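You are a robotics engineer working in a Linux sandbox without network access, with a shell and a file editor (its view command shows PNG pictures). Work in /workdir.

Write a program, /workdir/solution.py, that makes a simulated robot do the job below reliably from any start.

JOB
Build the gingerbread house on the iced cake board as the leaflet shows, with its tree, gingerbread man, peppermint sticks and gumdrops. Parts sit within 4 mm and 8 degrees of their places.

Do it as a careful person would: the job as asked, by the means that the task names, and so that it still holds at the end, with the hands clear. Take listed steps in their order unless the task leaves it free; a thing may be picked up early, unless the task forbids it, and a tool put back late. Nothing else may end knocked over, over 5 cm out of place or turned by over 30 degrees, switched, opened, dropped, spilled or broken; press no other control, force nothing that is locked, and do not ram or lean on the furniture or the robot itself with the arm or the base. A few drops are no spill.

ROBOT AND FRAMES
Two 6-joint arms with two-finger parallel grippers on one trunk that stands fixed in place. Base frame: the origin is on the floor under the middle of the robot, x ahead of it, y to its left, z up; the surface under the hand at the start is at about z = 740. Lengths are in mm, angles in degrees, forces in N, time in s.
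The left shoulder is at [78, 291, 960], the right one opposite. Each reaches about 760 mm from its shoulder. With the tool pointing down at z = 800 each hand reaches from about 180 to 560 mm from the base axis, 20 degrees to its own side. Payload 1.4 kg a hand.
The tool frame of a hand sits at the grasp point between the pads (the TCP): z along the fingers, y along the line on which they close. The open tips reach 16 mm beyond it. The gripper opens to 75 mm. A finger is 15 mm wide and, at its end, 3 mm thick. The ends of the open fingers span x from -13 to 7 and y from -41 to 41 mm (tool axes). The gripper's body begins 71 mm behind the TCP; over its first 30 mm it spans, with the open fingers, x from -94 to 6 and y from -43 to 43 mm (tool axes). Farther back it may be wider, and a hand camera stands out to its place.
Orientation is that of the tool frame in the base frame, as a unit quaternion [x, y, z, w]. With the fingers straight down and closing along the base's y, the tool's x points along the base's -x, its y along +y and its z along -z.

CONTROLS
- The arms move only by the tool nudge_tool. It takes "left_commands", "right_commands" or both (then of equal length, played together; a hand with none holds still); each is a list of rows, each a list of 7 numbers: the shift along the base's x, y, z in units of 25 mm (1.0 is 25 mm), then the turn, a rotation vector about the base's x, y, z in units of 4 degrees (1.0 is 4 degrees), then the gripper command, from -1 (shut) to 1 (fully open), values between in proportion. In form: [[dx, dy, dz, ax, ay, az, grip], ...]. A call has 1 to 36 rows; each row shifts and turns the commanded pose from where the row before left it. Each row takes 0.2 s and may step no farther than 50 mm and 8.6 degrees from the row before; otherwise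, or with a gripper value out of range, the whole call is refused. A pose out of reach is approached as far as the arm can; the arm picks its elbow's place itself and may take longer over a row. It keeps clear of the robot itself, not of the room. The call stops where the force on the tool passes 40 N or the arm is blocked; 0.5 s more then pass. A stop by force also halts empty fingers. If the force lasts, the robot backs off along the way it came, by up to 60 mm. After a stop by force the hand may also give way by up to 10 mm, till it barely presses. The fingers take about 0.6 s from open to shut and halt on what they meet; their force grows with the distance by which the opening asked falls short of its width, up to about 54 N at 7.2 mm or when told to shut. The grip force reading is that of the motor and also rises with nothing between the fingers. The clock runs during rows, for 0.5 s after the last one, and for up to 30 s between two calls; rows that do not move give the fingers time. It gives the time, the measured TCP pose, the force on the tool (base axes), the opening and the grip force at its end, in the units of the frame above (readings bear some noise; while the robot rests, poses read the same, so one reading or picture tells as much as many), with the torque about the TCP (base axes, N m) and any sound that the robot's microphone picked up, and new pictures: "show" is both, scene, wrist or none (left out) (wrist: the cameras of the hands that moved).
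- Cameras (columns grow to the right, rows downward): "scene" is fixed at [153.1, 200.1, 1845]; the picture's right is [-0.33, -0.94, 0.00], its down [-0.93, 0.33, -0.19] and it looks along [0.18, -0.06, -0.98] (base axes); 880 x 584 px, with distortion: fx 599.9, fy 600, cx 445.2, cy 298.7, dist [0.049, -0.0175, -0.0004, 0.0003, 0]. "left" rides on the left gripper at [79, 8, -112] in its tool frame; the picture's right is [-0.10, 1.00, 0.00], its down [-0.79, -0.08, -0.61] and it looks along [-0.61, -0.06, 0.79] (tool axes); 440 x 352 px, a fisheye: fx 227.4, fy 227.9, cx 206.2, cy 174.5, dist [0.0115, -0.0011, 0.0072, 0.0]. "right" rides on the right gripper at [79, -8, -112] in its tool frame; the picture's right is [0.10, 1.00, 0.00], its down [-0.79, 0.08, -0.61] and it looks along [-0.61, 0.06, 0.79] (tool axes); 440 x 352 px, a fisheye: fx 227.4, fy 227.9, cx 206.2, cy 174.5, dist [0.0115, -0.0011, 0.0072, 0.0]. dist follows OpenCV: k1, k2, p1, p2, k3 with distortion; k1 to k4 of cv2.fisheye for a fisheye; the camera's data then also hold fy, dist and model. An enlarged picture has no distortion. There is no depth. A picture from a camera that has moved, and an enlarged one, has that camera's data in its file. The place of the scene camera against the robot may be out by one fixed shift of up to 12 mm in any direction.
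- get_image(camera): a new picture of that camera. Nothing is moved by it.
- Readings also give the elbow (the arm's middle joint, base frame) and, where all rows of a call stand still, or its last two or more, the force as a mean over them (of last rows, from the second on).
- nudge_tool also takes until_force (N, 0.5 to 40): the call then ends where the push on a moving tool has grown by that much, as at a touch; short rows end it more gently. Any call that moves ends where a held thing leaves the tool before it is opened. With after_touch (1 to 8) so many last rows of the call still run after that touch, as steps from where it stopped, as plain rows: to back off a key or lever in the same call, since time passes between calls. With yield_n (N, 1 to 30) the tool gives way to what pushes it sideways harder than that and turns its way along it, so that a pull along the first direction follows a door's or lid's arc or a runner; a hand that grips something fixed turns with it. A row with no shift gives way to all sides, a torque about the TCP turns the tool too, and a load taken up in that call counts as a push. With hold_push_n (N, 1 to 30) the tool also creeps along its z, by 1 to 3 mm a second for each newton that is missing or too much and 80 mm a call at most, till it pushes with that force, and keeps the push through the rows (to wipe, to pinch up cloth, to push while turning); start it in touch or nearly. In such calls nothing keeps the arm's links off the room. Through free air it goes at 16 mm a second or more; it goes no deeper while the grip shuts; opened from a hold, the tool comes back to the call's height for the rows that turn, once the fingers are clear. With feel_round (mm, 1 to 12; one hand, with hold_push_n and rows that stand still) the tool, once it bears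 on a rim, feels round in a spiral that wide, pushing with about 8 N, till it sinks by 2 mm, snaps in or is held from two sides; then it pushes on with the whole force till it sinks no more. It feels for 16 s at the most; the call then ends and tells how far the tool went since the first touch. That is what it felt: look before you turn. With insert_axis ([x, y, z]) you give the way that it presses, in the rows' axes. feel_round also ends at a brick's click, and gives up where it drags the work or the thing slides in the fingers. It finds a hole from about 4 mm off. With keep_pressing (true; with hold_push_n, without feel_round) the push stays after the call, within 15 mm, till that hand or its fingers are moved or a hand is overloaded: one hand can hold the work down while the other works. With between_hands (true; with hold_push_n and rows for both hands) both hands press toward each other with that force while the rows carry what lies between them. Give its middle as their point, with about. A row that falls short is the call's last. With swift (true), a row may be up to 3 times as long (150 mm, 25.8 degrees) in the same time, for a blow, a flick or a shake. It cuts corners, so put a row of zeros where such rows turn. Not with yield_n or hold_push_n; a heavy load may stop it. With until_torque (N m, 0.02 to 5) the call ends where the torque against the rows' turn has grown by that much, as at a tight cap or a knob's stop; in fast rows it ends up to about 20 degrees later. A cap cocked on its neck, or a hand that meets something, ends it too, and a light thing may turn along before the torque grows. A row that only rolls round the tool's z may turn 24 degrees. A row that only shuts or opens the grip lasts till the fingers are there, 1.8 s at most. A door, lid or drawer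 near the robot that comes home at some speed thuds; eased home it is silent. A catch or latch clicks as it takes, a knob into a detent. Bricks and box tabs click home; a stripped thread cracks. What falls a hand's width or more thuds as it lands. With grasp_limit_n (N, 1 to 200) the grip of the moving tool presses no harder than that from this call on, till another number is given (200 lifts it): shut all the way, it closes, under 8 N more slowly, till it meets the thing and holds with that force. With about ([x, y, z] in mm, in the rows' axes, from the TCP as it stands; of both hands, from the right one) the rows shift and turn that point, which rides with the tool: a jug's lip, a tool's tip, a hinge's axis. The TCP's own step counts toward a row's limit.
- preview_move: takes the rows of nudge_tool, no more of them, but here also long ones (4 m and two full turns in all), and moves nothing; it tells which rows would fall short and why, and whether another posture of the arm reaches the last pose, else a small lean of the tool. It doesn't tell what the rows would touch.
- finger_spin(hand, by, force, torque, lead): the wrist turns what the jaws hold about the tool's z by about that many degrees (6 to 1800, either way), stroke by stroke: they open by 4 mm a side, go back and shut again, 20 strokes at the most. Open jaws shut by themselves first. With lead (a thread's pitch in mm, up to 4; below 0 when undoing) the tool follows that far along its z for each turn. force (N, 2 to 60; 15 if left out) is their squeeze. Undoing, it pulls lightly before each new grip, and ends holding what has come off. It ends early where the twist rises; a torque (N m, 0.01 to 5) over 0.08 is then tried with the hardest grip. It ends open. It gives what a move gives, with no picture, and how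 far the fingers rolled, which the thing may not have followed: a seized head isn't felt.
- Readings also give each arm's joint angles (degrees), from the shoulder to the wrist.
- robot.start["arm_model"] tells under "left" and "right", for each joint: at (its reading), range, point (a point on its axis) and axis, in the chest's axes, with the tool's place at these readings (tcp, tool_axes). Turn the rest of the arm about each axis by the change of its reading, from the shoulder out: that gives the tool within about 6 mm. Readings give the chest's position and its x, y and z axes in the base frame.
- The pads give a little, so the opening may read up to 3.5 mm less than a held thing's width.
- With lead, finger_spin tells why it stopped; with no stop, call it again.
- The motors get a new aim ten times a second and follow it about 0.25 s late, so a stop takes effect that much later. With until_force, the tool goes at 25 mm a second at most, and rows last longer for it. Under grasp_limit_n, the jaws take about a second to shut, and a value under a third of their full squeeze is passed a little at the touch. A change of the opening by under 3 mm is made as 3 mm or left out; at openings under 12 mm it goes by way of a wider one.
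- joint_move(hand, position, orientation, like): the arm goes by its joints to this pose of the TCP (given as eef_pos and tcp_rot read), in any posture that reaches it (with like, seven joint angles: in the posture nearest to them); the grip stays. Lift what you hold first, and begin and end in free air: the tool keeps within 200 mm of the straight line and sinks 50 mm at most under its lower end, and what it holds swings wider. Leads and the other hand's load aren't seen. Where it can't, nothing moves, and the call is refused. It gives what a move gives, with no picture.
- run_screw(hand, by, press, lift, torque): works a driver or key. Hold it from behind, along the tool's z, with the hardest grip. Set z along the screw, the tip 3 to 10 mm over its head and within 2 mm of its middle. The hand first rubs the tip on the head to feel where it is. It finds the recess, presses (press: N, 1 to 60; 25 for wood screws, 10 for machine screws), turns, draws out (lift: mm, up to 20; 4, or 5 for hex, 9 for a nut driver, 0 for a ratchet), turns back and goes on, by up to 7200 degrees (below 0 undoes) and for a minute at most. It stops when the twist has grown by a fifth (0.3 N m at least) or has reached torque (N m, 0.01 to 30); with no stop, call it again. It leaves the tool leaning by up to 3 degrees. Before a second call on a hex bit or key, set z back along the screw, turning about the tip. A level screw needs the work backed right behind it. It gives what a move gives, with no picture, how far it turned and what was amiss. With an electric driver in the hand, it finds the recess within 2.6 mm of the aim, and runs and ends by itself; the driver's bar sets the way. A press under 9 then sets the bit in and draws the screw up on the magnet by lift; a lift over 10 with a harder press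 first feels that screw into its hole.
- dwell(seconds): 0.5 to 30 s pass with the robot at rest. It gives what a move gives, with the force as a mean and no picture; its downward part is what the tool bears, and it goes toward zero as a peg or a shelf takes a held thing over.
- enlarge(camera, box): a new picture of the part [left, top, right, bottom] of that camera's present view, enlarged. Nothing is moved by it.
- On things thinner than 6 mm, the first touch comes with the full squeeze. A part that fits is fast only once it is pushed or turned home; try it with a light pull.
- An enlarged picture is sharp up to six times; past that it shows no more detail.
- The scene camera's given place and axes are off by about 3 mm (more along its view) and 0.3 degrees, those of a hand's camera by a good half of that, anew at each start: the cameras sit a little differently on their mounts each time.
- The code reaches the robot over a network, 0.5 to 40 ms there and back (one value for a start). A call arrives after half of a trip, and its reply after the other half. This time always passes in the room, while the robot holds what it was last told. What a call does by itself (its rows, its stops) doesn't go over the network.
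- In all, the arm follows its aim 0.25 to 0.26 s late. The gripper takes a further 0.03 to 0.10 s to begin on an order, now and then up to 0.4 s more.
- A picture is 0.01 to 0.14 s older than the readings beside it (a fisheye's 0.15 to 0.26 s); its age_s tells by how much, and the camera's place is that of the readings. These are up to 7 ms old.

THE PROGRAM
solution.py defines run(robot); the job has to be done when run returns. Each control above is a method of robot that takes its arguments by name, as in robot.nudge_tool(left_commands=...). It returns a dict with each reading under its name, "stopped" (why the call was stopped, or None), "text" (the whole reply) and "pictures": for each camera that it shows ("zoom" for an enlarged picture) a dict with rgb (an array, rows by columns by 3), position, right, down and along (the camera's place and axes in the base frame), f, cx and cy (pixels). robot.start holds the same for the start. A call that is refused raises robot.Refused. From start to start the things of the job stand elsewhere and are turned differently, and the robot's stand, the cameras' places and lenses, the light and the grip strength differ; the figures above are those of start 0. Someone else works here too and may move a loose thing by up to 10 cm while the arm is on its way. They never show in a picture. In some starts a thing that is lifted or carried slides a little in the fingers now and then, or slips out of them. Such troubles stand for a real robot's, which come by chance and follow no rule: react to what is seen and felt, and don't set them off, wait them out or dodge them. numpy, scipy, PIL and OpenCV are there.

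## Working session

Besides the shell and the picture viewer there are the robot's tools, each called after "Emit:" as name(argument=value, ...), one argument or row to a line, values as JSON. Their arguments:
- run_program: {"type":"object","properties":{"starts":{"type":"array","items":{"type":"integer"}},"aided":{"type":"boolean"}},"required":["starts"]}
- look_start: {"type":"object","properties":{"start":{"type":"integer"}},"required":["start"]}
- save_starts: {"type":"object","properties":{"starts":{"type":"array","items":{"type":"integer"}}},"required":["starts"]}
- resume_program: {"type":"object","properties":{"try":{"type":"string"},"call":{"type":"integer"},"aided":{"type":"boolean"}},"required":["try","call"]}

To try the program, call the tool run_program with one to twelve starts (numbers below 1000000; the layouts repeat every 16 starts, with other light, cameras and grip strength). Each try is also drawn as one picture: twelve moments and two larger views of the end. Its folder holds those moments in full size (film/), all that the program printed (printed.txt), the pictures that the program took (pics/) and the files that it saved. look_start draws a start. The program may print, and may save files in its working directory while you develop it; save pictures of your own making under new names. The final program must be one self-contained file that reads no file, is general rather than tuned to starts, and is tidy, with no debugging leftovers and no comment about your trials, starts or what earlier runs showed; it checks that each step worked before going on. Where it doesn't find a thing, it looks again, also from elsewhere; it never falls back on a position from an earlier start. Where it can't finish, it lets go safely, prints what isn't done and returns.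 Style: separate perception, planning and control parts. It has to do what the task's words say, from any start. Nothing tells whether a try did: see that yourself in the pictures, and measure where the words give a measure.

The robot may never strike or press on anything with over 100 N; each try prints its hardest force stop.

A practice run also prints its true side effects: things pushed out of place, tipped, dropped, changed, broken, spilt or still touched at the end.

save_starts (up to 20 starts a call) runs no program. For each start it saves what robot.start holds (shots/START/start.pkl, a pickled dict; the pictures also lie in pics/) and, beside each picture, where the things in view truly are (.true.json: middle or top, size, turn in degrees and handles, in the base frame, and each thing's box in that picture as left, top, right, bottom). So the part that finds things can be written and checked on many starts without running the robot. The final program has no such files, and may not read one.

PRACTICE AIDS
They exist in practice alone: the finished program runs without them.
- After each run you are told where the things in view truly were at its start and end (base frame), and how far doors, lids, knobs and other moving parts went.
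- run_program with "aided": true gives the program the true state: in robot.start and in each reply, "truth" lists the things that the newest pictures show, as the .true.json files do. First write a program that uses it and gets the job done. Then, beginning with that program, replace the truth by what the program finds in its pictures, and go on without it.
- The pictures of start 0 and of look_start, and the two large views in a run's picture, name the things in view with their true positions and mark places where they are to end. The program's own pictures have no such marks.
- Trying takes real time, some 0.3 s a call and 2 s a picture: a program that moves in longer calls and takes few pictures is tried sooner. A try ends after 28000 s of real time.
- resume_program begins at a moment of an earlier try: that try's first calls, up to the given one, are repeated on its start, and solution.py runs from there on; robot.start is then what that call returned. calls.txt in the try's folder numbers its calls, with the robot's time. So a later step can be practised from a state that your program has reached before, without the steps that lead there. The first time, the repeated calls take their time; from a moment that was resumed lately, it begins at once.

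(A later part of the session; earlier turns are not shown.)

```bash
cd /workdir/dev; cp -r src bak/src_ctx16; cat src/j_plan.py src/h_scene.py
```

```text
from i_space import *

# ======================================================================================
# Planning: which hand takes a part, and how
# ======================================================================================

DOWN = turn(Y, 180)
PAD_DEPTH = 7.0
# Where the middle of the pads may lie on a part: (x, z) in its frame, and the same mirrored.
GRIP_SPOTS = {"wall": [(0, 42), (20, 42), (0, 51)], "window gable": [(0, 84), (24, 70)], "doorway gable": [(0, 82), (24, 68)],
              "door": [], "man": [(0, 34), (0, 44)], "lower tree half": [(0, 31), (12, 43), (11, 63)],
              "upper tree half": [(14, 43), (18, 41), (13, 64)], "roof": [(0, 16)], "chimney": [(0, 39)], "stick": [(0, 48)],
              **dict.fromkeys(GUMDROPS, [(0, 13.5)])}
# Grips from edge to edge: their height and span. The thin door breaks if it is taken by its faces.
EDGE_GRIPS = {"door": (32, 29.8), "lower tree half": (61.5, 35.2), "upper tree half": (61.5, 35.2)}
# How far over its axis a lying part is taken, so that the fingertips have room.
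LYING_LIFT = {"stick": 5.0, "chimney": 0.0, **dict.fromkeys(GUMDROPS, 3.0)}
LIFT_OUT = 32.0
# By how much the fingers are opened beyond a part's width.
PICK_MARGINS, PLACE_MARGIN = (20.0, 10.0), 9.5
LEAST_CLEARANCE = 1.0
# A transfer that costs more than this is at the edge of the arm's range; one that cannot be made counts as so much.
STRAINED, IMPOSSIBLE, RELAY = 5.6, 40.0, 1.0
# The ways in which the board may be drawn into better reach: x, y and turn.
BOARD_SHIFTS = [(*(42 * turn(Z, way)[:2, 0]), yaw) for way in (180, 155, 205, 120, 240) for yaw in (0, 12, -12, 24, -24)]


class Grasp:
    """The tool's pose in a part's frame, with the width between the fingers and how awkward it is."""

    def __init__(self, x, z, yaw, tilt, width, cost=0.0):
        self.local = shift(x, 0, z) @ turn(Z, yaw) @ turn(Y, tilt) @ DOWN @ shift(z=-PAD_DEPTH)
        self.width, self.cost = width, cost + (tilt / 35) ** 2 + (x / 30) ** 2


@lru_cache(maxsize=None)
def grasps(name, lying=False):
    tilts = range(-60, 61, 5)
    if name == "board":
        return [Grasp(HOUSE[0] + WALL_SPACING / 2, 11.5, yaw, tilt, 21) for yaw, tilt in product((90, 270), tilts)]
    spots = sorted({(side * x, z) for x, z in GRIP_SPOTS[name] for side in (1, -1)})
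    if lying:
        spots = [(-LYING_LIFT[name], z) for _, z in spots]
    if name in COOKIES:
        widths = {0: COOKIE, 180: COOKIE}
    elif name == "chimney":
        widths = {0: 30, 90: 36, 180: 30, 270: 36}
    else:
        widths = dict.fromkeys(range(0, 360, 180 if lying else 15), 10 if name == "stick" else 19.5)
    # A roof that is pinched along the ridge has its slots too close together.
    costs = {yaw: 2 * np.cos(np.radians(yaw)) ** 2 * (name == "roof") for yaw in widths}
    found = [Grasp(x, z, yaw, tilt, widths[yaw], costs[yaw]) for (x, z), yaw, tilt in product(spots, widths, tilts)]
    if name in EDGE_GRIPS:
        found += [Grasp(0, EDGE_GRIPS[name][0], yaw, tilt, EDGE_GRIPS[name][1], 2.5) for yaw, tilt in product((90, 270), tilts)]
    points = surface(SHAPES[name], 4.0)[0]
    return [g for g in found if apply(inverse(g.local), points)[:, 2].min() > -54]


def strain(arm, poses):
    """How hard tool poses are on an arm: small well inside its range, infinite outside."""
    postures = arm.linkage.posture(poses)
    low, high = arm.limits.T
    room = np.minimum(postures - low, high - postures) - LIMIT_MARGIN
    with np.errstate(invalid="ignore", over="ignore"):
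        return np.where(np.all(room > 0, axis=-1), 2 * np.exp(-room / np.radians([8, 8, 12, 2, 8, 8])).sum(axis=-1), np.inf)


def raised(T, heights, direction):
    """One or many poses, moved by each of the heights; the heights run along a new first axis."""
    moved = np.array([T] * len(heights))
    moved[..., :3, 3] += np.multiply.outer(heights, np.broadcast_to(direction, T[..., :3, 3].shape))
    return moved


def way_out(part, T):
    """The direction in which the tool, at one or many poses, lifts a part; a gumdrop may stand close under the mount."""
    if part.parent:
        return part.upright
    return -T[..., :3, 2] if part.name in GUMDROPS and not part.lies else Z


class Transfer:
    """A way to move one part: the arm, the grasp, the part's lean as it is taken, and its place on the step's site."""

    def __init__(self, part, step, arm, grasp, lean, place, cost=0.0):
        self.part, self.step, self.arm, self.grasp, self.lean, self.place, self.cost = part, step, arm, grasp, lean, place, cost
        self.margin, self.last, self.back = PICK_MARGINS[0], self, None

    def pick_pose(self, height=0.0):
        T = self.part.world @ turn(X, self.lean) @ self.grasp.local
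        return shift(*(height * way_out(self.part, T))) @ T

    @property
    def way_out(self):
        return way_out(self.part, self.pick_pose())


def reachable_transfers(arms, part, step, site):
    """All transfers that the arms can reach with the step's site at that pose, the easiest first."""
    options = grasps(part.name, part.lies)
    G, own = np.array([g.local for g in options]), np.array([g.cost for g in options])
    leans = (0, -3, 3, -6, 6, -9, 9, -11, 11) if part.name in COOKIES else (0,)
    found, poses = [], [part.world @ turn(X, lean) @ G for lean in leans]
    for arm in arms:
        picks = np.array([strain(arm, raised(T, (0, LIFT_OUT), way_out(part, T))).max(axis=0) + (lean / 6) ** 2
                          for lean, T in zip(leans, poses)])
        for place in step.places:
            T = site @ place
            costs = own + picks.min(axis=0) + strain(arm, raised(T @ G, (0, step.entry + 14), T[:3, 2])).max(axis=0)
            found += [Transfer(part, step, arm, options[i], leans[picks[:, i].argmin()], place, costs[i]) for i in np.nonzero(costs < 99)[0]]
    return sorted(found, key=lambda transfer: transfer.cost)


def hidden_share(scene, transfer):
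    """How much of a part is hidden from the camera of the hand that comes for it: by the mount, or by the chimney's cap."""
    part = transfer.part
    eyes = (raised(transfer.pick_pose(), (0, 45, 100), transfer.way_out) @ transfer.arm.camera.local)[:, None, :3, 3]
    rays = np.linspace(eyes, apply(part.world, part.corners()), 30)
    aslant = np.degrees(np.arccos(unit(eyes - apply(part.world, part.corners()[-1] * Z)) @ part.upright))
    capped = np.clip((22 - aslant) / 10, 0, 1).max() * (part.name == "chimney")
    return max(np.mean(off_mount(apply(inverse(scene.mount.world), rays)).min(axis=0) < 4), 0.6 * capped)


def plan_transfer(scene, part, step):
    """The transfer that is easiest on the arm and leaves the hand most room; None if there is none."""
    spaces = {arm: Space(scene, arm, without=[part], other_postures=[]) for arm in scene.arms}

    def crowding(arm, poses, gap):
        room = spaces[arm].clearance(arm.linkage.posture(poses), gap).min()
        return 4 * np.exp(-(room - LEAST_CLEARANCE) / 3) if room > LEAST_CLEARANCE else np.inf

    picks, best, tried, site = {}, None, 0, (step.site or scene.board).world
    for transfer in reachable_transfers(scene.arms, part, step, site):
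        if best and (transfer.cost > best.cost or tried > 150):
            break
        arm, grasp, T = transfer.arm, transfer.grasp, site @ transfer.place
        if (part, arm, grasp) in scene.failed:
            continue
        if (arm, grasp) not in picks:
            way, unseen = raised(transfer.pick_pose(), (3, 18, LIFT_OUT), transfer.way_out), 8 * hidden_share(scene, transfer)
            picks[arm, grasp] = min((crowding(arm, way, grasp.width + margin) + 1.5 * i + unseen, margin)
                                    for i, margin in enumerate(PICK_MARGINS))
        cost, transfer.margin = picks[arm, grasp]
        if np.isfinite(cost):
            transfer.cost += cost + crowding(arm, raised(T @ grasp.local, (3, 15, 35), T[:3, 2]), grasp.width + PLACE_MARGIN)
            tried += 1
            if transfer.cost < (best.cost if best else np.inf):
                best = transfer
    return best


def parking(scene, part, site, place):
    """The step of putting a part down in a rack or holder, or on the table."""
    if site in (None, scene.ground):
        return Step(part.name, place, ((5, 0),), drop=7.0, site=scene.ground)
    return Step(part.name, place, ((9, 1) if part.name in COOKIES else (12, 0),), site=site)


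def table_places(scene, part):
    """Steps that put a part down at clear spots of the table, those nearest to the robot's middle first."""
    others, spots = Space(scene, scene.arms[0], without=[part]).tree, []
    radius = max(np.linalg.norm(SHAPES[part.name].triangles[..., :2], axis=-1).max() + 15, 50)
    for spot in sorted(product(range(250, 451, 20), range(-420, 421, 20)), key=np.linalg.norm):
        apart = all(np.linalg.norm(np.subtract(spot, other)) > 90 for other in spots)
        if apart and scene.on_table(spot) and others.query((*spot, TABLE_Z))[0] > radius:
            spots.append(spot)
    return [parking(scene, part, None, shift(*spot, TABLE_Z)) for spot in spots[:8]]


def free_places(scene, part):
    """Where a part can be put down, to be taken up again in another way."""
    if part.name in STANDING:
        return table_places(scene, part)[:4]
    racks = dict.fromkeys([part.parent, *scene.named("wide rack")] if part.name in COOKIES else [])
    slots = [(rack, slot) for rack in racks for _, slot in PACKED.get(rack.name, ())]
    return [parking(scene, part, rack, slot) for rack, slot in slots
            if all(b.parent is not rack or gap_between(b.local, slot)[0] > 20 for b in scene.things)]


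def ways_back(scene, transfer):
    """Transfers for a held part that does not go into its place: back to where it was, or else on to the table."""
    part, arm, grasp = transfer.part, transfer.arm, transfer.grasp
    ways = [Transfer(part, stop, arm, grasp, 0, place, strain(arm, place @ grasp.local))
            for stop in table_places(scene, part) for place in stop.places]
    easiest = sorted((way for way in ways if way.cost < IMPOSSIBLE), key=lambda way: way.cost)[:3]
    return [transfer.back, *easiest] if transfer.back else easiest


def plan_part(scene, part, step):
    """The best transfer of a part to its place, or else to where it can be taken up again and then brought there."""
    best = plan_transfer(scene, part, step)
    for stop in free_places(scene, part) if not best or best.cost > STRAINED + RELAY else ():
        first = plan_transfer(scene, part, stop)
        if first:
            with scene.supposing(part, stop.site, first.place):
                first.last = plan_transfer(scene, part, step)
            first.cost = max(first.cost, first.last.cost, STRAINED - RELAY) + RELAY if first.last else np.inf
            best = first if first.cost < (best.cost if best else np.inf) else best
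    return best


def plan_group(scene, steps, taken=()):
    """Transfers for as many of the steps as can be done, in the best order and with the best choice of parts."""
    plans = [[]]
    for step in steps:
        for part in scene.loose(step.name):
            first = None if part in taken else plan_part(scene, part, step)
            if first:
                with scene.supposing(part, scene.board, first.last.place):
                    plans.append([first, *plan_group(scene, [s for s in steps if s is not step], (*taken, part))])
    return min(plans, key=lambda plan: (-len(plan), sum(transfer.cost for transfer in plan)))


def rehearse(scene, groups, most=np.inf):
    """How far the transfers of the whole job go beyond what is easy on the arms; it gives up beyond most."""
    excess = 0.0
    with ExitStack() as supposed:
        for steps in groups:
            plan = plan_group(scene, steps)
            excess += sum(max(transfer.cost - STRAINED + 1, 0) ** 2 for transfer in plan) + IMPOSSIBLE * (len(steps) - len(plan))
            if excess > most:
                break
            for transfer in plan:
                supposed.enter_context(scene.supposing(transfer.part, scene.board, transfer.last.place))
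    return excess


def plan_board_shift(scene, groups):
    """A transfer that draws the board a little way to where the job is easier; None if it stands well enough."""
    board, best, least = scene.board, None, rehearse(scene, groups) - 2
    others = np.vstack([apply(b.world, surface(b.mesh, 4.0)[0]) for b in scene.things if b is not board])
    log("rehearsed", least + 2)
    for x, y, yaw in BOARD_SHIFTS:
        place = inverse(board.world) @ shift(x, y) @ board.world @ turn(Z, yaw)
        passed = np.vstack([apply(inverse(board.world @ blend(np.eye(4), place, share)), others) for share in (0.3, 0.6, 1)])
        clear = np.all(np.any(np.abs(passed[:, :2]) > BOARD_HALF - 2, axis=1))
        transfer = plan_transfer(scene, board, Step("board", place)) if least > 0 and clear else None
        if transfer:
            with scene.supposing(board, None, board.world @ place):
                excess = rehearse(scene, groups, least)
            log("  shifted", x, y, yaw, transfer.cost, excess)
            if excess < least:
                best, least = transfer, excess - 0.5
    return best
from g_arm import *

# ======================================================================================
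# Perception: the arms' joint offsets, and where the things of the job stand
# ======================================================================================

BOARD_TOP = TABLE_Z + BOARD_THICKNESS
MOUNT_LOW, MOUNT_HIGH = np.array([-80, -440, 794]), np.array([163, 440, 861])
PACKED = {"wide rack": zip(("wall", "wall", "doorway gable", "window gable"), (shift(0, y, RACK_FLOOR) for y in RACK_SLOTS)),
          "narrow rack": zip(("door", "man", "lower tree half", "upper tree half"), (shift(0, y, RACK_FLOOR) for y in RACK_SLOTS)),
          "stick holder": [("stick", shift(x, 0, 4)) for x in (-20, 20)]}
PACKED = {name: list(parts) for name, parts in PACKED.items()}
# What stands on the table, with the turn (degrees) after which it looks the same, and the step to seek it by.
STANDING = {"board": (360, 4), "wide rack": (360, 6), "narrow rack": (360, 6), "roof": (180, 6), "chimney": (180, 15),
            "stick holder": (180, 10), "red gumdrop": (1, 1), "green gumdrop": (1, 1), "yellow gumdrop": (1, 1)}
STANDING_DOUBTS = {"wide rack": (0, 180), "narrow rack": (0, 180)}
# Shares of a thing's outline: with which no better fit need be sought, with which it is sure to be the thing, and so on.
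FULL_SHARE, SURE_SHARE, LEAST_SHARE, FAINT_SHARE = 0.9, 0.75, 0.62, 0.25
LEAST_LIKENESS, LEANING_ROUNDS = 0.2, 16


def resting(thing, mm, degrees):
    """The spread, in its own axes, of a thing that may shift over the table and turn on it."""
    up = np.abs(thing.world[2, :3]) > 0.7
    return np.r_[np.where(up, 0.01, mm), np.where(up, degrees, 0.002)]


class Calibration:
    """Fits each arm's joint offsets, and the board's place, to where the hand cameras saw the board."""

    MIDDLE, NOISE = shift(-20, 0, 110), np.r_[0.7, 0.7, 0.7, np.radians([0.25, 0.25, 0.25])]

    def __init__(self, arms, board):
        self.arms, self.board, self.sightings = arms, board, []

    def add(self, arm):
        self.sightings.append((self.arms.index(arm), arm.read, inverse(self.board.world) @ arm.camera.world))

    def _misses(self, v):
        board = shift(v[12], v[13], BOARD_TOP) @ turn(Z, v[14])
        found = [v[:12] / 4]
        for i, read, seen in self.sightings:
            arm = self.arms[i]
            reckoned = arm.linkage.tool(read + np.radians(v[6 * i:6 * i + 6])) @ self.MIDDLE
            found.append(pose_twist(inverse(reckoned) @ board @ seen @ inverse(arm.camera.local) @ self.MIDDLE) / self.NOISE)
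        return np.concatenate(found)

    def solve(self):
        """Gives the typical miss, in units of the expected noise."""
        first = np.r_[np.degrees([a.offsets for a in self.arms]).ravel(), self.board.local[:2, 3], yaw_of(self.board.local)]
        result = least_squares(self._misses, first, loss="soft_l1", ftol=1e-4)
        self.board.local = shift(*result.x[12:14], BOARD_TOP) @ turn(Z, result.x[14])
        for arm, offsets in zip(self.arms, np.radians(result.x[:12]).reshape(2, 6)):
            arm.offsets = offsets
            arm.set_bias(offsets)
        return float(np.sqrt(np.mean(result.fun[12:] ** 2)))


class Scene:
    """The things of the job, as Bodies named for their shapes; what stands on a thing has it as its parent."""

    def __init__(self, arms):
        self.arms, self.things, self.tints, self.places, self.failed, self.fallen = arms, [], {}, {}, set(), set()
        self.board, self.ground = self.add("board"), Body("table", np.eye(4))
        self.mount = Body("mount", np.eye(4), block(MOUNT_LOW, MOUNT_HIGH, HAND))
        self.unseen = [Body("unseen", np.eye(4), block((170, -600, TABLE_Z), (700, 620, 860), UNSURE))]
        self.table, self.seen_from = [(0, 0, -1)], None
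        self.far_edge = np.array([[0.0], [560.0], [20.0]])

    def add(self, name):
        thing = Body(name, np.eye(4), SHAPES[name])
        self.things += [thing, *(Body(part, T, SHAPES[part], thing) for part, T in PACKED.get(name, ()))]
        return thing

    def family(self, thing):
        return [b for b in self.things if thing in b.chain()]

    def named(self, name):
        return [b for b in self.things if b.name == name]

    def other(self, arm):
        return self.arms[1 - self.arms.index(arm)]

    def snapshot(self, arm, view, known=()):
        return Snapshot(view, self.tints.get(arm, 0), [*known, self.mount, *(b for a in self.arms for b in a.parts)])

    def landmarks(self, thing):
        """What is not to be taken for a thing that is sought; it may lie on the board's bare top."""
        others = [b for b in self.things if thing not in b.chain()]
        return [Body("icing", b.world, SHAPES["icing"]) if b is self.board else b for b in others]

    def near(self, point, reach=300):
        """The bodies that may hide something at a point, or show behind it."""
        close = [b for b in self.things if np.linalg.norm(b.world[:2, 3] - point[:2]) < reach]
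        return [*close, self.mount, *(b for arm in self.arms for b in arm.parts)]

    def on_table(self, point):
        return np.all([a * point[0] + b * point[1] + c < 0 for a, b, c in self.table], axis=0)

    def may_be_at(self, thing, x, y):
        """The leaflet's pictures, beyond the board and the racks, are not to be taken for small things."""
        corner = self.board.world[:2, 3] - (0, 100)
        short_of_leaflet = (x < corner[0]) | (y < corner[1]) | ((x < self.backdrop(y, TABLE_Z)) & (not self.unseen))
        return self.on_table((x, y)) & (short_of_leaflet | thing.name.endswith(("board", "rack")))

    def level_of(self, thing, point):
        """The height of a loose thing's foot, if it is at this point."""
        over_board = np.all(np.abs(apply(inverse(self.board.world), point)[:2]) < BOARD_HALF)
        return BOARD_TOP if thing is self.board or (over_board and thing in self.fallen) else TABLE_Z

    def seek(self, thing, snapshots, area=WORK_AREA, spread=(2, 0.5), count=10):
        """Puts a thing where the snapshots show it best; gives the share of its outline that shows there."""
        rests = [(np.eye(4), *STANDING[thing.name])] if thing.name in STANDING else []
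        rests += [(rest, 360, 15) for rest in LYING.get(thing.name, ()) if thing in self.fallen]
        last_yaw, trials = yaw_of(thing.local), []
        for rest, period, step in rests:
            trials += self._trials(thing, rest, np.arange(0, period, step), snapshots, area, spread, count)
        log("seek", thing.name, [(round(t[1], 2), *np.round(t[2][:2, 3]).astype(int).tolist(), round(yaw_of(t[2])), int(t[2][2, :3].__abs__().argmax())) for t in sorted(trials, key=lambda t: -t[0])[:6]], len(trials))
        _, share, thing.local, self.seen_from = max(trials, key=lambda trial: trial[0])
        if not thing.lies:
            period = STANDING[thing.name][0]
            thing.local = thing.local @ turn(Z, period * round((last_yaw - yaw_of(thing.local)) / period))
        return share

    def _trials(self, thing, rest, yaws, snapshots, area, spread, count):
        """Fits of a thing that rests in one way: where its colours show; a small one also at all turns round the best."""
        trials, scatter = [], np.random.default_rng(0)
        field = ColourField(snapshots, area, joined([b.mesh.moved(rest @ inverse(thing.world) @ b.world) for b in self.family(thing)]))

        def try_at(T, weight):
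            thing.local = shift(z=self.level_of(thing, T[:3, 3]) - T[2, 3]) @ T @ rest
            share, seen_from = self._verify(thing, snapshots, spread, resting(thing, 10, 10))
            trials.append((share * weight, share, thing.local, seen_from))

        level = BOARD_TOP if thing is self.board else TABLE_Z
        for score, T in field.candidates(level, yaws, count, lambda x, y: self.may_be_at(thing, x, y)):
            for yaw in STANDING_DOUBTS.get(thing.name, (0,)):
                try_at(T @ turn(Z, yaw), score ** 0.25)
            if max(trial[1] for trial in trials) > SURE_SHARE:
                break
        for yaw in scatter.permutation(np.arange(0, 360, 15)) if thing.name in LYING and len(yaws) > 1 else ():
            merit, share, local, _ = max(trials, key=lambda trial: trial[0])
            if FAINT_SHARE < share < FULL_SHARE:
                try_at(local @ inverse(rest) @ shift(*scatter.normal(0, 4, 2)) @ turn(Z, yaw), merit / share)
        return trials

    def find_lean(self, part, snapshots, share):
        """A part that has fallen may lean on something: tries it askew, and gives the best share."""
        best, scatter = part.local, np.random.default_rng(0)
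        for spread in np.tile((2.0, 1.4, 1.0, 0.6, 0.3), LEANING_ROUNDS):
            part.local = best @ part.middle @ twist_pose(scatter.normal(0, spread * np.repeat((6, 0.4), 3))) @ inverse(part.middle)
            found = self._verify(part, snapshots, (3, 0.7), np.repeat((15, 25), 3))[0]
            if found > share:
                share, best = found, part.local
        part.local = best
        return share

    def _verify(self, thing, snapshots, spread, freedom):
        """Fits a thing to the snapshots that show it largest; gives its support and the pose of their first camera."""
        family, (material, marks) = self.family(thing), colour_marks(thing.mesh)[0][0]

        def size(view):
            return view.f[0] / np.linalg.norm((view.camera.world - thing.world)[:3, 3])

        def worth(s):
            return s.sample(apply(thing.world, marks)[None])[1].mean() ** 2 * np.sqrt(size(s.view))

        chosen = [s.detached() for s in sorted(snapshots, key=worth, reverse=True)[:3] if worth(s) > 0.1]
        if not chosen:
            return 0.0, snapshots[0].view.camera.world
        views, others = [s.view for s in chosen], [b for b in self.near(thing.position) if b in self.things or b is self.mount]
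        free = {thing: freedom, **{v.camera: np.repeat(spread, 3) for v in views}}
        fit = Fit(views, family, others, free, (30, 22) * int(size(views[0]) > 2.4) + (16, 12, 9, 7, 5, 3))
        share = float(np.mean([fit.support([b])[1] for b in family]))
        if thing.name in LYING:
            shown = np.vstack([s.colours_at(apply(thing.world, marks), others) for s in chosen])
            share *= min(likeness(shown.sum(axis=0) / max(len(shown), 8), material) / LEAST_LIKENESS, 1)
        return share, views[0].camera.world

    def place_mount(self, views):
        """The plate that carries the arms overhangs the table; where its edge shows, its place is measured."""
        self.mount.mesh = block((MOUNT_HIGH[0] - 300, -380, MOUNT_LOW[2]), (MOUNT_HIGH[0], 380, MOUNT_HIGH[2]), HAND)
        fit = Fit(views, [self.mount], [], {self.mount: (5, 0.01, 0.01, 0.002, 0.002, 0.3)}, (20, 14, 9, 6))
        self.mount.mesh = block(MOUNT_LOW, MOUNT_HIGH, HAND)
        log("mount", fit.support([self.mount]), self.mount.local[0, 3], yaw_of(self.mount.local))

    def loose(self, name):
        return [b for b in self.named(name) if b not in self.places]

    @contextmanager
    def supposing(self, thing, parent, local):
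        before = thing.parent, thing.local
        thing.parent, thing.local = parent, local
        try:
            yield
        finally:
            thing.parent, thing.local = before

    def backdrop(self, y, z):
        """How far ahead the room is free: the leaflet leans away behind the things, and other gear stands upright."""
        y_marks, edge, lean = self.far_edge
        return np.interp(y, y_marks, edge) + np.clip(0.5 * (z - TABLE_Z), 0, np.interp(y, y_marks, lean))

    def note_far_edge(self):
        points = np.vstack([apply(b.world, surface(b.mesh, 4.0)[0]) for b in self.things])
        y = np.arange(-700, 701, 20.0)
        beside = np.maximum(np.abs(points[:, 1] - y[:, None]) - 100, 0)
        edge = np.maximum(np.max(points[:, 0] - 0.5 * beside, axis=1) + 25, 495)
        edge = edge if self.unseen else np.maximum(edge, self.far_edge[1])
        self.far_edge = y, edge, np.clip(y - self.board.world[1, 3] + 60, 0, 110)
```

```bash
cd /workdir/dev; cat src/b_kit.py; cat build.py ed.py rerun.py
```

```text
from a_geometry import *

# ======================================================================================
# The kit: colours, shapes, and the places that the leaflet gives the parts
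# ======================================================================================

TABLE, ICING, BLUE, BROWN, TEAL, RED, GREEN, YELLOW, ORANGE, WOOD, CANDY, SNOW, HAND, PIPING, UNSURE = range(15)
# Colours as ln(red / green) and ln(green / blue), less those of the table; only the hand and piping count by brightness.
CHROMA = np.array([(0, 0, 0), (-0.03, -0.08, 0), (-0.24, -0.27, 0), (0.40, 0.29, 0), (-0.38, -0.22, 0),
                   (0.93, -0.06, 0), (-0.66, 0.5, 0), (0.13, 0.88, 0), (0.66, 0.76, 0), (0.12, 0.12, 0),
                   (0.25, -0.13, 0), (-0.03, -0.08, 0), (-0.07, -0.16, -1.1), (0.1, 0, 0.7), (0, 0, 0)])
TRACKED = ~np.isin(np.arange(len(CHROMA)), (TABLE, UNSURE))
DARK_LEVEL = 5.0
LEAST_STEP, LEAST_COARSE_STEP = 0.15, 0.07
EDGE_NOISE, FINEST_DETAIL, BLUR = 2.0, 0.3, 1.2
FISHEYE_RADIUS = 235

TABLE_Z = 740.0
BOARD_HALF, BOARD_THICKNESS = np.array([135.0, 105.0]), 10.0
COOKIE, STRIPE_PERIOD, STICK_LENGTH = 6.0, 12.0, 62

# Places on the board, from the middle of its top; the house's front faces -y.
HOUSE = np.array([-28.65, 22.35])
WALL_SPACING, GABLE_SPACING = 86.7, 96.4
DOOR_PLACE, MAN_PLACE, TREE_PLACE = (-49.85, -49.15), (-101.15, -74.35), (90.15, 42.55)
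SOCKETS = (-56.85, -89.45), (1.55, -89.45)
RINGS = {RED: (47.95, -74.35), GREEN: (81.15, -74.35), YELLOW: (114.35, -74.35)}
BEAD_HEIGHT = 8.5
GABLE_PEAK, GABLE_EAVES = np.array([0.0, 107.0]), np.array([57.0, 62.8])
TAB_HEIGHT, SLANT = 9.0, 5.0
ROOF_SLOTS = np.array([(0, -0.5, 0), (0, 0.5, 0)]) * GABLE_SPACING
SLANT_DROP = ROOF_SLOTS[1, 1] * np.sin(np.radians(SLANT))
RACK_SLOTS, RACK_FLOOR = (-78, -26, 26, 78), 8.0


def bead(x, y, length, yaw):
    section = mirrored([(3.5, 0), (3.5, 3.5), (2.05, 6.75), (0, BEAD_HEIGHT)])
    return plate(section, length, BLUE).moved(shift(x, y) @ turn(Z, yaw + 90))


def board_pieces():
    """The icing on the board, piece by piece, and last the board itself."""
    pair, beads = (-7, 7), []
    for x in HOUSE[0] + np.array([-0.5, 0.5]) * WALL_SPACING:
        beads += [(x + s, HOUSE[1], 80, 90) for s in pair] + [(x, HOUSE[1] + s, 9.9, 0) for s in (-66.5, 66.5)]
    x, y = DOOR_PLACE
    beads += [(x + s, y, 25.8, 90) for s in pair] + [(x, y - 19.1, 9.9, 0)]
    x, y = MAN_PLACE
    beads += [(x, y + s, 28, 0) for s in pair] + [(x + s, y, 9.9, 90) for s in (-21.1, 21.1)]
    x, y = TREE_PLACE
    beads += [(x + a, y + s, 17, 0) for a in (-16.7, 16.7) for s in pair] + [(x + s, y, 9.9, 90) for s in (-31.2, 31.2)]
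    socket = lathe([(12, 0), (10.1, 12.2), (7.4, 12.2), (5.5, 10), (5.5, 0)], BLUE)
    pieces = [bead(*b) for b in beads] + [socket.moved(shift(*place)) for place in SOCKETS]
    pieces += [lathe([(15.6, 0), (15, 3.5), (12.6, 3.5), (11.6, 0)], colour, 20).moved(shift(*place))
               for colour, place in RINGS.items()]
    corners = [p for (sx, sy), a in zip(((1, 1), (-1, 1), (-1, -1), (1, -1)), (0, 90, 180, 270))
               for p in arc(121 * sx, 91 * sy, 14, a, a + 90, 4)]
    return pieces + [prism(corners, -BOARD_THICKNESS, 0, ICING)]


def gable_half():
    down = unit(GABLE_EAVES - GABLE_PEAK)
    up = np.array([-down[1], down[0]])
    tab = [GABLE_PEAK + s * down + h * up for s, h in ((50.1, 0), (50.1, 6), (48.3, 10), (36.8, 10), (35, 6), (35, 0))]
    slot = [(37.8, 0), (39, 4), (39, 33.5), (47.6, 33.5), (47.6, 4), (48.8, 0)]
    return slot + [(57, 0), *map(tuple, [GABLE_EAVES, *tab, GABLE_PEAK])]


def dome(colour):
    return lathe([(0, 0), (10, 0), (9.3, 9.9), (7.5, 15.1), (4.8, 17.4), (0, 19)], colour)


def piping(line):
    """A thin white line on a face that looks along z."""
    ends = np.stack([line[:-1], line[1:]], axis=1)
    return Mesh(np.zeros((0, 3, 3)), PIPING, (ends, np.tile(Z, (len(ends), 2, 1)), np.full(len(ends), PIPING)))


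def roof():
    slots = [(x, 48.2 * end + y) for end in (1, -1) for x, y in ((0, 4.3), (9.2, 4.3), (9.2, -4.3), (0, -4.3))]
    scallops = [piping(np.c_[np.array(arc(0, 0, 1, -78, 78, 7)) * (6.4, 9.1) + (x, y), np.full(7, COOKIE + 0.7)])
                for x, y in product((13.5, 27.5), (-52.6, -34.4, 34.4, 52.6))]
    half = joined([prism([(0, -66), (41, -66), (41, 66), (0, 66), *slots], 0, COOKIE, BROWN), *scallops,
                   block((-39, 61.5, COOKIE), (39, 66.1, COOKIE + 2.5), UNSURE)])
    return half + half.moved(turn(Z, 180)) + dome(ORANGE).moved(shift(z=COOKIE))


def stick():
    """Its stripes would pass for its ends, so only its long sides make its outline."""
    mesh = lathe([(0, 0), (4.7, 0), (4.7, STICK_LENGTH), (0, STICK_LENGTH)], CANDY, 12)
    long = np.ptp(mesh.ends[..., 2], axis=1) > 1
    return Mesh(mesh.triangles, CANDY, (mesh.ends[long], mesh.sides[long], mesh.edge_material[long]))


def rack(half_width):
    rails = [block((3.6 - half_width, y + s - 3.5, RACK_FLOOR), (half_width - 3.6, y + s + 3.5, 17), TEAL)
             for y in RACK_SLOTS for s in (-7.4, 7.4)]
    return joined([block((-half_width, -95.9, 0), (half_width, 95.9, RACK_FLOOR), TEAL), *rails])


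def make_shapes():
    """Every shape stands on its own z = 0; flat cookies lie in their x and z."""
    tree = [(26.6, 0), (26.6, 10.5), (30.7, 10.5), (16.6, 36.7), (23.6, 36.7), (12.6, 60.7), (17.6, 60.7), (9.3, 82)]
    halves = {
        "wall": [(62, 0), (62, 62), (53.5, 62), (52.4, 59.5), (52.4, 30.5), (44, 30.5), (44, 59.5), (42.9, 62)],
        "window gable": gable_half(),
        "doorway gable": arc(0, 35.8, 15.7, 75, 0, 6) + [(15.7, 0)] + gable_half(),
        "door": [(14.9, 0)] + arc(0, 35.1, 14.9, 0, 90, 5),
        "man": [(0, 16), (1.2, 0), (17.3, 0), (10, 24.4), (10, 27.8)] + arc(17.3, 33.2, 5.4, -90, 90, 5)
        + arc(0, 49.5, 10.1, -50, 90, 6),
        "lower tree half": tree + [(5.5, 82), (4.2, 79.1), (4.2, 40.7)],
        "upper tree half": [(4.2, 42.4), (4.2, 2.9), (5.5, 0)] + tree}
    shapes = {name: plate(mirrored(half), COOKIE, BROWN) for name, half in halves.items()}
    shapes["roof"], shapes["stick"] = roof(), stick()
    shapes["chimney"] = plate(mirrored([(0, 11.8), (15.7, 0), (15.7, 43)]), 26.4, BROWN) \
        + block((-18, -15, 43), (18, 15, 47), SNOW)
    shapes["stick holder"] = block((-40, -20, 0), (40, 20, 16), WOOD)
    shapes.update({"red gumdrop": dome(RED), "green gumdrop": dome(GREEN), "yellow gumdrop": dome(YELLOW),
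                   "wide rack": rack(69.8), "narrow rack": rack(35.7), "board": joined(board_pieces()),
                   "icing": joined(board_pieces()[:-1])})
    return shapes


SHAPES = make_shapes()
COOKIES = ("wall", "window gable", "doorway gable", "door", "man", "lower tree half", "upper tree half")
GUMDROPS = ("red gumdrop", "green gumdrop", "yellow gumdrop")
ROUND = ("stick", *GUMDROPS)


def tipped(name, axis, degrees):
    """The pose of a shape that has tipped over and lies with its middle over the origin."""
    points = apply(turn(axis, degrees), SHAPES[name].triangles.reshape(-1, 3))
    low, high = points.min(axis=0), points.max(axis=0)
    return shift(*(-(low + high)[:2] / 2), -low[2]) @ turn(axis, degrees)


# How the parts that can be taken up again after a fall may lie.
LYING = {"chimney": [tipped("chimney", Y, 87), tipped("chimney", X, 87.6)], "stick": [tipped("stick", Y, 90)],
         **{name: [tipped(name, Y, 94)] for name in GUMDROPS}}


class Step:
    """One part to set, with its equivalent poses on the board, or on another site.

    The catches are the heights at which it can be caught on the way down, each with the axis (0 for its x, 1 for its y)
    along which it has little play there. The bases are the parts that it fits into. It may be let go once it is seen
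    no higher over its seat than the drop.
    """

    def __init__(self, name, place, catches=((BEAD_HEIGHT, 1),), bases=(), drop=2.5, site=None):
        self.name, self.catches, self.entry, self.bases, self.drop, self.site = name, catches, catches[0][0], bases, drop, site
        any_way_round = name in ROUND or (site and site.name == "table")
        self.places = [place @ turn(Z, yaw) for yaw in range(0, 360, 20 if any_way_round else 360 if name == "board" else 180)]


def leaflet():
    """The steps in their order; those of one group may be done in any order."""
    house, slope = shift(*HOUSE), np.degrees(np.arctan2(*((GABLE_EAVES - GABLE_PEAK) * (1, -1))[::-1]))
    ridge, gables = house @ shift(z=GABLE_PEAK[1]), ("window gable", "doorway gable")
    return [[Step("wall", house @ shift(x=s * WALL_SPACING / 2) @ turn(Z, 90)) for s in (-1, 1)],
            [Step("door", shift(*DOOR_PLACE) @ turn(Z, 90))],
            *([Step(name, house @ shift(y=s * GABLE_SPACING / 2), ((62, 1), (30.5, 0)), ("wall",))]
              for name, s in zip(gables, (1, -1))),
            [Step("roof", ridge @ turn(Z, yaw) @ turn(Y, slope) @ shift(x=42.55), ((TAB_HEIGHT + SLANT_DROP, 1),), gables)
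             for yaw in (0, 180)],
            [Step("lower tree half", shift(*TREE_PLACE))],
            [Step("chimney", ridge @ shift(z=COOKIE / np.cos(np.radians(slope)) - 11.8), ((9, 0),), ("roof",))],
            [Step("man", shift(*MAN_PLACE))],
            [Step("upper tree half", shift(*TREE_PLACE) @ turn(Z, 90), ((82, 1), (40.7, 0)), ("lower tree half",))],
            *([Step(name + " gumdrop", shift(*RINGS[colour]), ((3.5, 0),), drop=5.5)]
              for name, colour in (("yellow", YELLOW), ("green", GREEN), ("red", RED))),
            [Step("stick", shift(*place), ((12.2, 0),), drop=4.0) for place in SOCKETS]]
"""build.py [final | extra.py]: joins src/*.py into /workdir/solution.py"""
import sys,glob,re
arg=sys.argv[1] if len(sys.argv)>1 else ''
parts=[]
for f in sorted(glob.glob('/workdir/dev/src/?_*.py')):
    s=open(f).read(); s=re.sub(r'^from [a-z]_\w+ import \*\n+','',s,flags=re.M); parts.append(s.strip('\n'))
s='\n\n\n'.join(parts)+'\n'
if arg=='final':
    s=re.sub(r'^\s*log\(.*\n','',s,flags=re.M); s=re.sub(r'^.*# DEV\n','',s,flags=re.M)
else:
    if arg: s+='\n\n'+open(arg).read()
    s+=open('/workdir/dev/recorder.py').read()
open('/workdir/solution.py','w').write(s); compile(s,'solution.py','exec'); print(len(s.splitlines()),'lines')
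import os
def path(f): return next(p for p in ('/workdir/dev/src/'+f,'/workdir/dev/'+f) if os.path.exists(p))
def sub(f,a,b,n=1):
    f=path(f)
    s=open(f).read(); assert s.count(a)>=1,(f,a); open(f,'w').write(s.replace(a,b) if n==0 else s.replace(a,b,n))
def between(f,a,b,new):
    """replaces from the start of a up to (not including) b; b=None: to the end"""
    f=path(f)
    s=open(f).read(); i=s.index(a); j=len(s) if b is None else s.index(b,i+1); open(f,'w').write(s[:i]+new+s[j:])
"""offline replay of a run with its own (or the current) solution.py, from the start or from a checkpoint"""
from replay import *
import importlib.util
def load(path):
    sp=importlib.util.spec_from_file_location('sol',path); m=importlib.util.module_from_spec(sp); sp.loader.exec_module(m); return m
def setup(run,state=None,until=None,own=True):
    R=Replay(run,until); m=load(R.d+'/solution.py' if own else '/workdir/solution.py')
    os.makedirs('/tmp/rr',exist_ok=True); os.chdir('/tmp/rr')
    if state:
        k=max(i for i in range(state+1) if R.c[i][1] in('nudge_tool','dwell'))
        st=dict(R.start); st.update({a:b for a,b in R.c[k][3].items() if a!='pictures'}); R.start=st; R.i=state-1; m.RESUME=f'{R.d}/state_{state}.pkl'
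    return R,m
def go(R,m):
    try: m.run(R)
    except End: pass
    print(open('/tmp/rr/log.txt').read())
```

```bash
cd /workdir/dev; ls ../ | head -30; D=$(ls -d ../*/048_start68* 2>/dev/null || find /workdir -maxdepth 3 -name "048_start68*"); echo $D; ls $D | head -30; head -c 1500 $D/calls.txt; ls $D/pics | head -5; cat replay.py; cat recorder.py
```

```text
dev
pics
runs
shots
solution.py
start0
../runs/048_start68
calls.pkl
calls.txt
film
film.png
fits
log.txt
looks.pkl
pics
printed.txt
solution.py
state_1012.npy
state_1012.pkl
state_1058.npy
state_1058.pkl
state_1114.npy
state_1114.pkl
state_122.npy
state_122.pkl
state_183.npy
state_183.pkl
state_246.npy
state_246.pkl
state_311.npy
state_311.pkl
state_391.npy
state_391.pkl
state_471.npy
state_471.pkl
state_530.npy
state_530.pkl
1 6.8 s nudge_tool
2 10.6 s nudge_tool
3 10.7 s enlarge
4 10.7 s enlarge
5 14.3 s nudge_tool
6 14.3 s enlarge
7 14.3 s enlarge
8 17.8 s nudge_tool
9 17.8 s enlarge
10 17.8 s enlarge
11 21.2 s nudge_tool
12 21.2 s enlarge
13 21.3 s enlarge
14 21.3 s get_image
15 24.7 s nudge_tool
16 24.7 s enlarge
17 24.8 s enlarge
18 24.8 s get_image
19 28.4 s nudge_tool
20 28.4 s enlarge
21 28.4 s enlarge
22 28.5 s get_image
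23 37.0 s nudge_tool
24 40.2 s nudge_tool
25 40.3 s enlarge
26 40.3 s enlarge
27 43.9 s nudge_tool
28 43.9 s enlarge
29 44.0 s enlarge
30 47.4 s nudge_tool
31 47.4 s enlarge
32 47.4 s enlarge
33 50.8 s nudge_tool
34 50.9 s enlarge
35 50.9 s enlarge
36 50.9 s get_image
37 54.3 s nudge_tool
38 54.3 s enlarge
39 54.4 s enlarge
40 54.4 s get_image
41 58.0 s nudge_tool
42 58.0 s enlarge
43 58.0 s enlarge
44 58.1 s get_image
45 65.9 s nudge_tool
46 71.2 s nudge_tool
47 71.2 s enlarge
48 75.3 s nudge_tool
49 75.3 s enlarge
50 80.2 s nudge_tool
51 80.2 s enlarge
52 85.3 s nudge_tool
53 85.3 s enlarge
54 89.9 s nudge_tool
55 89.9 s enlarge
56 97.1 s nudge_tool
57 97.1 s enlarge
58 101.7 s nudge_tool
59 101.8 s enlarge
60 106.2 s nudge_tool
61 106.2 s enlarge
62 113.7 s nudge_tool
63 119.2 s nudge_tool
64 119.2 s enlarge
65 124.7 s nudge_tool
66 124.7 s enlarge
67 130.0 s nudge_tool
68 130.0 s enlarge
69 135.3 s nudge_tool
70 135.4 s enlarge
71 140.2 s nudge_tool
72 140.2 s enlarge
73 142.5 s nudge_tool
74 149.4 s nudge_tool
75 149.5 s enlarge
76 153.5 s nudge_tool
77 153.6 s enla000_left.json
000_left.png
000_right.json
000_right.png
000_scene.json
import sys; sys.path.insert(0,'/workdir/dev')
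import pickle,cv2,glob,os,numpy as np
def calls(run):
    d=glob.glob(f'/workdir/runs/{run}')[0]; out=[]
    with open(d+'/calls.pkl','rb') as f:
        while True:
            try: out.append(pickle.load(f))
            except (EOFError,pickle.UnpicklingError): break
    files=sorted((f for f in os.listdir(d+'/pics') if f.endswith('.png') and not f.startswith('000_')),key=lambda f:int(f.split('_')[0])); i=0
    for n,name,args,r in out:
        for k,p in (r.get('pictures') or {}).items():
            if n==0: p['file']=f'000_{k}.png'
            else: p['file']=files[i]; assert k in files[i]; i+=1
    return d,out
def full(d,c):
    n,name,args,r=c; r=dict(r)
    if r.get('pictures'): r['pictures']={k:dict(p,rgb=cv2.imread(f'{d}/pics/'+p['file'])[...,::-1].copy()) for k,p in r['pictures'].items()}
    return r
class End(BaseException): pass
class Replay:
    """gives the recorded replies in order, whatever is asked"""
    class Refused(Exception): pass
    def __init__(s,run,until=None):
        s.d,s.c=calls(run); s.start=full(s.d,s.c[0]); s.i=0; s.until=until or len(s.c)-1
    def __getattr__(s,name):
        def call(**a):
            s.i+=1
            if s.i>s.until: raise End()
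            if s.c[s.i][1]!=name: print('replay diverges at',s.i,name,s.c[s.i][1]); raise End()
            return full(s.d,s.c[s.i])
        return call


# ---------------- development only ----------------
import pickle as _pickle, sys as _sys, traceback as _tb, time as _time
class _Recorder:
    def __init__(s, robot):
        s._r, s.start, s.Refused, s.n = robot, robot.start, robot.Refused, 0
        s._f = open('calls.pkl', 'wb'); s._dump('start', {}, robot.start); s.clock = 0; s.base = 0; s.truth = robot.start.get('truth')
    def _dump(s, name, args, reply):
        light = dict(reply)
        if 'pictures' in light: light['pictures'] = {k: {a: b for a, b in p.items() if a != 'rgb'} for k, p in light['pictures'].items()}
        _pickle.dump((s.n, name, args, light), s._f); s._f.flush()
    def __getattr__(s, name):
        def call(**args):
            s.n += 1
            reply = getattr(s._r, name)(**args); s._dump(name, args, reply); s.clock = reply.get('clock', s.clock)
            if reply.get('truth'):
                t = reply['truth']; t = t['things'] if isinstance(t, dict) else t; names = {x['name'] for x in t}
                old = s.truth or []; old = old['things'] if isinstance(old, dict) else old
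                s.truth = t + [x for x in old if sum(y['name'] == x['name'] for y in t) < sum(y['name'] == x['name'] for y in old) and all(np.linalg.norm(np.subtract(y['centre'], x['centre'])) > 6 or y['name'] != x['name'] or ('tree' in x['name'] and abs((y['yaw'] - x['yaw'] + 90) % 180 - 90) > 45) for y in t)]
            return reply
        return call
_LOG = None; _ROBOT = None
def _f(a):
    if isinstance(a, (float, np.floating)): return f'{a:.2f}'
    if isinstance(a, np.ndarray): return '[' + ' '.join(f'{v:.1f}' for v in a.ravel()) + ']'
    if isinstance(a, (list, tuple)): return '(' + ','.join(_f(v) for v in a) + ')'
    return str(a)
def log(*a):
    print(f'[{_ROBOT.n} {_ROBOT.clock:.0f}s]', *map(_f, a), file=_LOG, flush=True)
def degrees_of(T):
    v = pose_twist(T); v[3:] = np.degrees(v[3:]); return v
_SCENE = None
_view_init = View.__init__
def _numbered(s, picture, camera):
    _view_init(s, picture, camera); s.n = _ROBOT.n if _ROBOT else 0
View.__init__ = _numbered
def _bodies():
    return [*_SCENE.things, _SCENE.mount, *(b for a in _SCENE.arms for b in (*a.parts, a.camera))]
def show(fit, views):
    import os
    B = _bodies(); ix = lambda b: B.index(b) if b in B else None
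    with open('looks.pkl', 'ab') as f:
        _pickle.dump(dict(n=_ROBOT.n, bodies=[(b.name, b.local, ix(b.parent), _SCENE.places.get(b)) for b in B], views=[(v.n, ix(v.camera)) for v in views],
                          free=[ix(b) for b in fit.free], start=fit.start, prior=np.diag(fit.prior) ** -0.5, watched=sorted({ix(o.body) for o in fit.outlines}), truth=_ROBOT.truth,
                          tints=[_SCENE.tints.get(a) for a in _SCENE.arms]), f)
    os.makedirs('fits', exist_ok=True); ims = []
    for view in views:
        im = np.clip(view.rgb[..., ::-1] * (150 / max(np.percentile(view.rgb, 80), 30)), 0, 255).astype('u1').copy()
        for o in fit.outlines:
            if o.view is not view: continue
            px = view.pixels(apply(inverse(view.camera.world) @ o.body.world, o.points))
            for p, mi, w in zip(px, o.misses(), o.weight):
                if np.isfinite(p).all() and np.abs(p).max() < 2000:
                    cv2.circle(im, tuple(np.round(p * 16).astype(int).tolist()), 14, (0, 255, 0) if w > 0.3 and abs(mi) < 1.8 else (0, 0, 255), -1, cv2.LINE_AA, 4)
        pad = np.zeros((440, 440, 3), 'u1'); pad[:im.shape[0], :im.shape[1]] = im[:440, :440]; ims.append(pad)
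    cv2.imwrite(f'fits/{_ROBOT.n:04d}.jpg', np.hstack(ims))
def true_place(part, transfer):
    if getattr(getattr(transfer, "step", None), "site", None): return None
    t = _ROBOT.truth
    if not t: return None
    t = t['things'] if isinstance(t, dict) else t
    b = [x for x in t if 'board' in x['name']]
    if b: _ROBOT.board = b[0]
    b = _ROBOT.board; B = inverse(shift(*b['centre'][:2], 750) @ turn(Z, b['yaw'])); c = apply(transfer.place, part.corners().mean(axis=0))
    key = part.name.split()[-1] if 'tree' not in part.name else 'tree'
    t = [x for x in t if key in x['name']]
    if not t: return None
    x = min(t, key=lambda x: np.linalg.norm(apply(B, x['centre']) - c))
    return transfer.place[:3, :3].T @ (apply(B, x['centre']) - c), int((x['yaw'] - b['yaw'] + 45) % 90 - 45), x['tilt']
def true_all(scene):
    class T: pass
    out = []
    for part, place in scene.places.items():
        T.place = place; t = true_place(part, T)
        out.append(f"\n    {part.name}: {_f(t)}")
    return ''.join(out)
def _key(r):
    return np.r_[r['left_eef_pos'], r['right_eef_pos'], r['left_joint angles'], r['right_joint angles'], r['clock'] / 10]
def checkpoint(scene):
    reply = _ROBOT.dwell(seconds=0.5)
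    state = dict(things=[(b.name, b.local, scene.things.index(b.parent) if b.parent in scene.things else None, scene.places.get(b)) for b in scene.things],
                 arms=[(a.aim, a.offsets, a.bias, a.sag, a.opening, a.camera.local, scene.tints[a]) for a in scene.arms], far=scene.far_edge, table=scene.table, mount=scene.mount.local,
                 start=_ROBOT.first, n=_ROBOT.n, truth=_ROBOT.truth, extra={k: v for k, v in scene.__dict__.items() if k in ('board_start',)})
    _pickle.dump(state, open(f'state_{_ROBOT.n}.pkl', 'wb')); np.save(f'state_{_ROBOT.n}.npy', _key(reply)); log('STATE', _ROBOT.n, 'cpu', _time.process_time())
_STATE = None
def _resume(robot):
    global _STATE
    import glob
    robot.first = robot.start
    if robot.start['clock'] < 1: return
    d, f = min((np.linalg.norm(np.load(f) - _key(robot.start)), f) for f in sorted(glob.glob('/workdir/runs/*/state_*.npy'), reverse=True))
    _STATE = _pickle.load(open(f[:-3] + 'pkl', 'rb')); robot.first = _STATE['start']; robot.n = _STATE['n']; robot.truth = _STATE['truth']
    robot.now, robot.start = robot.start, robot.first
    log('resumed', f, d)
def resumed(scene):
    global _SCENE
    state, _SCENE = _STATE, scene
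    if not state: return None
    scene.things = [Body(n, T, SHAPES[n]) for n, T, p, _ in state['things']]; scene.board = scene.things[0]; scene.unseen = []; scene.far_edge = state['far']
    scene.table, scene.mount.local = state['table'], state['mount']; scene.__dict__.update(state['extra'])
    for b, (n, T, p, place) in zip(scene.things, state['things']):
        b.parent = None if p is None else scene.things[p]
        if place is not None: scene.places[b] = place
    for a, s in zip(scene.arms, state['arms']):
        a.aim, a.offsets, a.bias, a.sag, a.opening, a.camera.local, scene.tints[a] = s; a._note(_ROBOT.now); a.wanted = a.read
    return scene
_survey, _leaflet, _build = survey, leaflet, build
def survey(scene):
    if not resumed(scene): _survey(scene)
def leaflet():
    if not _SCENE: return _leaflet()
    return [[s for s in g if not any(b.name == s.name and any(np.allclose(place, p) for p in s.places) for b, place in _SCENE.places.items())] for g in _leaflet()]
def build(scene, steps):
    checkpoint(scene); return _build(scene, steps)
_run = run
def run(robot):
    global _LOG, _ROBOT
    np.set_printoptions(suppress=True, precision=2, linewidth=200)
    _ROBOT = _Recorder(robot); _LOG = open('log.txt', 'w')
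    _resume(_ROBOT)
    try: _run(_ROBOT)
    except Exception:
        _tb.print_exc(file=_LOG); _LOG.flush(); print("CRASH", _tb.format_exc().splitlines()[-1])
```

```bash
cd /workdir/dev; for f in $(find /workdir -maxdepth 3 -name log.txt | grep -E "04[5-8]_" | sort); do awk '/PLAN/{n=$0; sub(/.*PLAN /,"",n); sub(/ (left|right).*/,"",n)} /gripped/{print n "|" $(NF-1) "|" $NF}' $f; done > /tmp/g.txt; ./py - <<'E'
import collections,numpy as np
d=collections.defaultdict(list)
for l in open('/tmp/g.txt'):
    n,g,s=l.strip().split('|'); d[n].append((float(g),float(s)))
for n,v in d.items():
    v=np.array(v); print(n,len(v),'gap',np.round(np.percentile(v[:,0],[0,50,100]),1),'squeeze',np.round(np.sort(v[:,1])).astype(int).tolist())
E
```

```text
red gumdrop 26 gap [18.3 18.9 25.1] squeeze [2, 2, 2, 3, 4, 4, 4, 4, 4, 4, 4, 5, 5, 5, 5, 5, 5, 6, 6, 6, 6, 6, 6, 6, 6, 7]
stick 33 gap [5.5 8.1 9.1] squeeze [6, 6, 8, 9, 9, 9, 10, 10, 11, 12, 12, 13, 13, 13, 18, 20, 22, 22, 22, 22, 23, 24, 24, 24, 24, 25, 25, 33, 34, 37, 37, 37, 42]
chimney 12 gap [28.7 34.6 35. ] squeeze [4, 4, 4, 5, 5, 5, 5, 5, 6, 6, 6, 6]
yellow gumdrop 13 gap [17.9 19.  19.6] squeeze [3, 4, 5, 5, 6, 6, 6, 6, 6, 6, 7, 7, 19]
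 9 gap [20.4 20.9 22.4] squeeze [2, 4, 4, 5, 6, 6, 6, 6, 6]
wall 21 gap [3.5 3.9 5.2] squeeze [13, 13, 13, 14, 14, 14, 14, 15, 15, 16, 16, 16, 16, 16, 16, 17, 17, 17, 17, 18, 18]
window gable 11 gap [3.5 4.8 5.5] squeeze [11, 13, 14, 14, 15, 16, 16, 16, 17, 17, 18]
doorway gable 10 gap [3.5 4.1 4.8] squeeze [12, 13, 13, 14, 15, 15, 16, 16, 16, 17]
roof 29 gap [19.  19.5 20.4] squeeze [3, 3, 3, 3, 3, 4, 4, 4, 4, 4, 4, 4, 4, 5, 5, 6, 6, 6, 6, 6, 6, 6, 6, 6, 6, 7, 7, 7, 8]
lower tree half 10 gap [ 3.5  4.4 34.2] squeeze [4, 5, 12, 12, 14, 15, 16, 16, 17, 17]
man 8 gap [3.7 4.4 5.5] squeeze [12, 12, 13, 14, 16, 16, 16, 17]
upper tree half 9 gap [ 3.9  4.4 34. ] squeeze [5, 10, 12, 13, 13, 13, 16, 16, 16]
green gumdrop 15 gap [18.5 18.7 19. ] squeeze [5, 5, 5, 5, 5, 5, 5, 5, 5, 5, 5, 6, 6, 7, 7]
```

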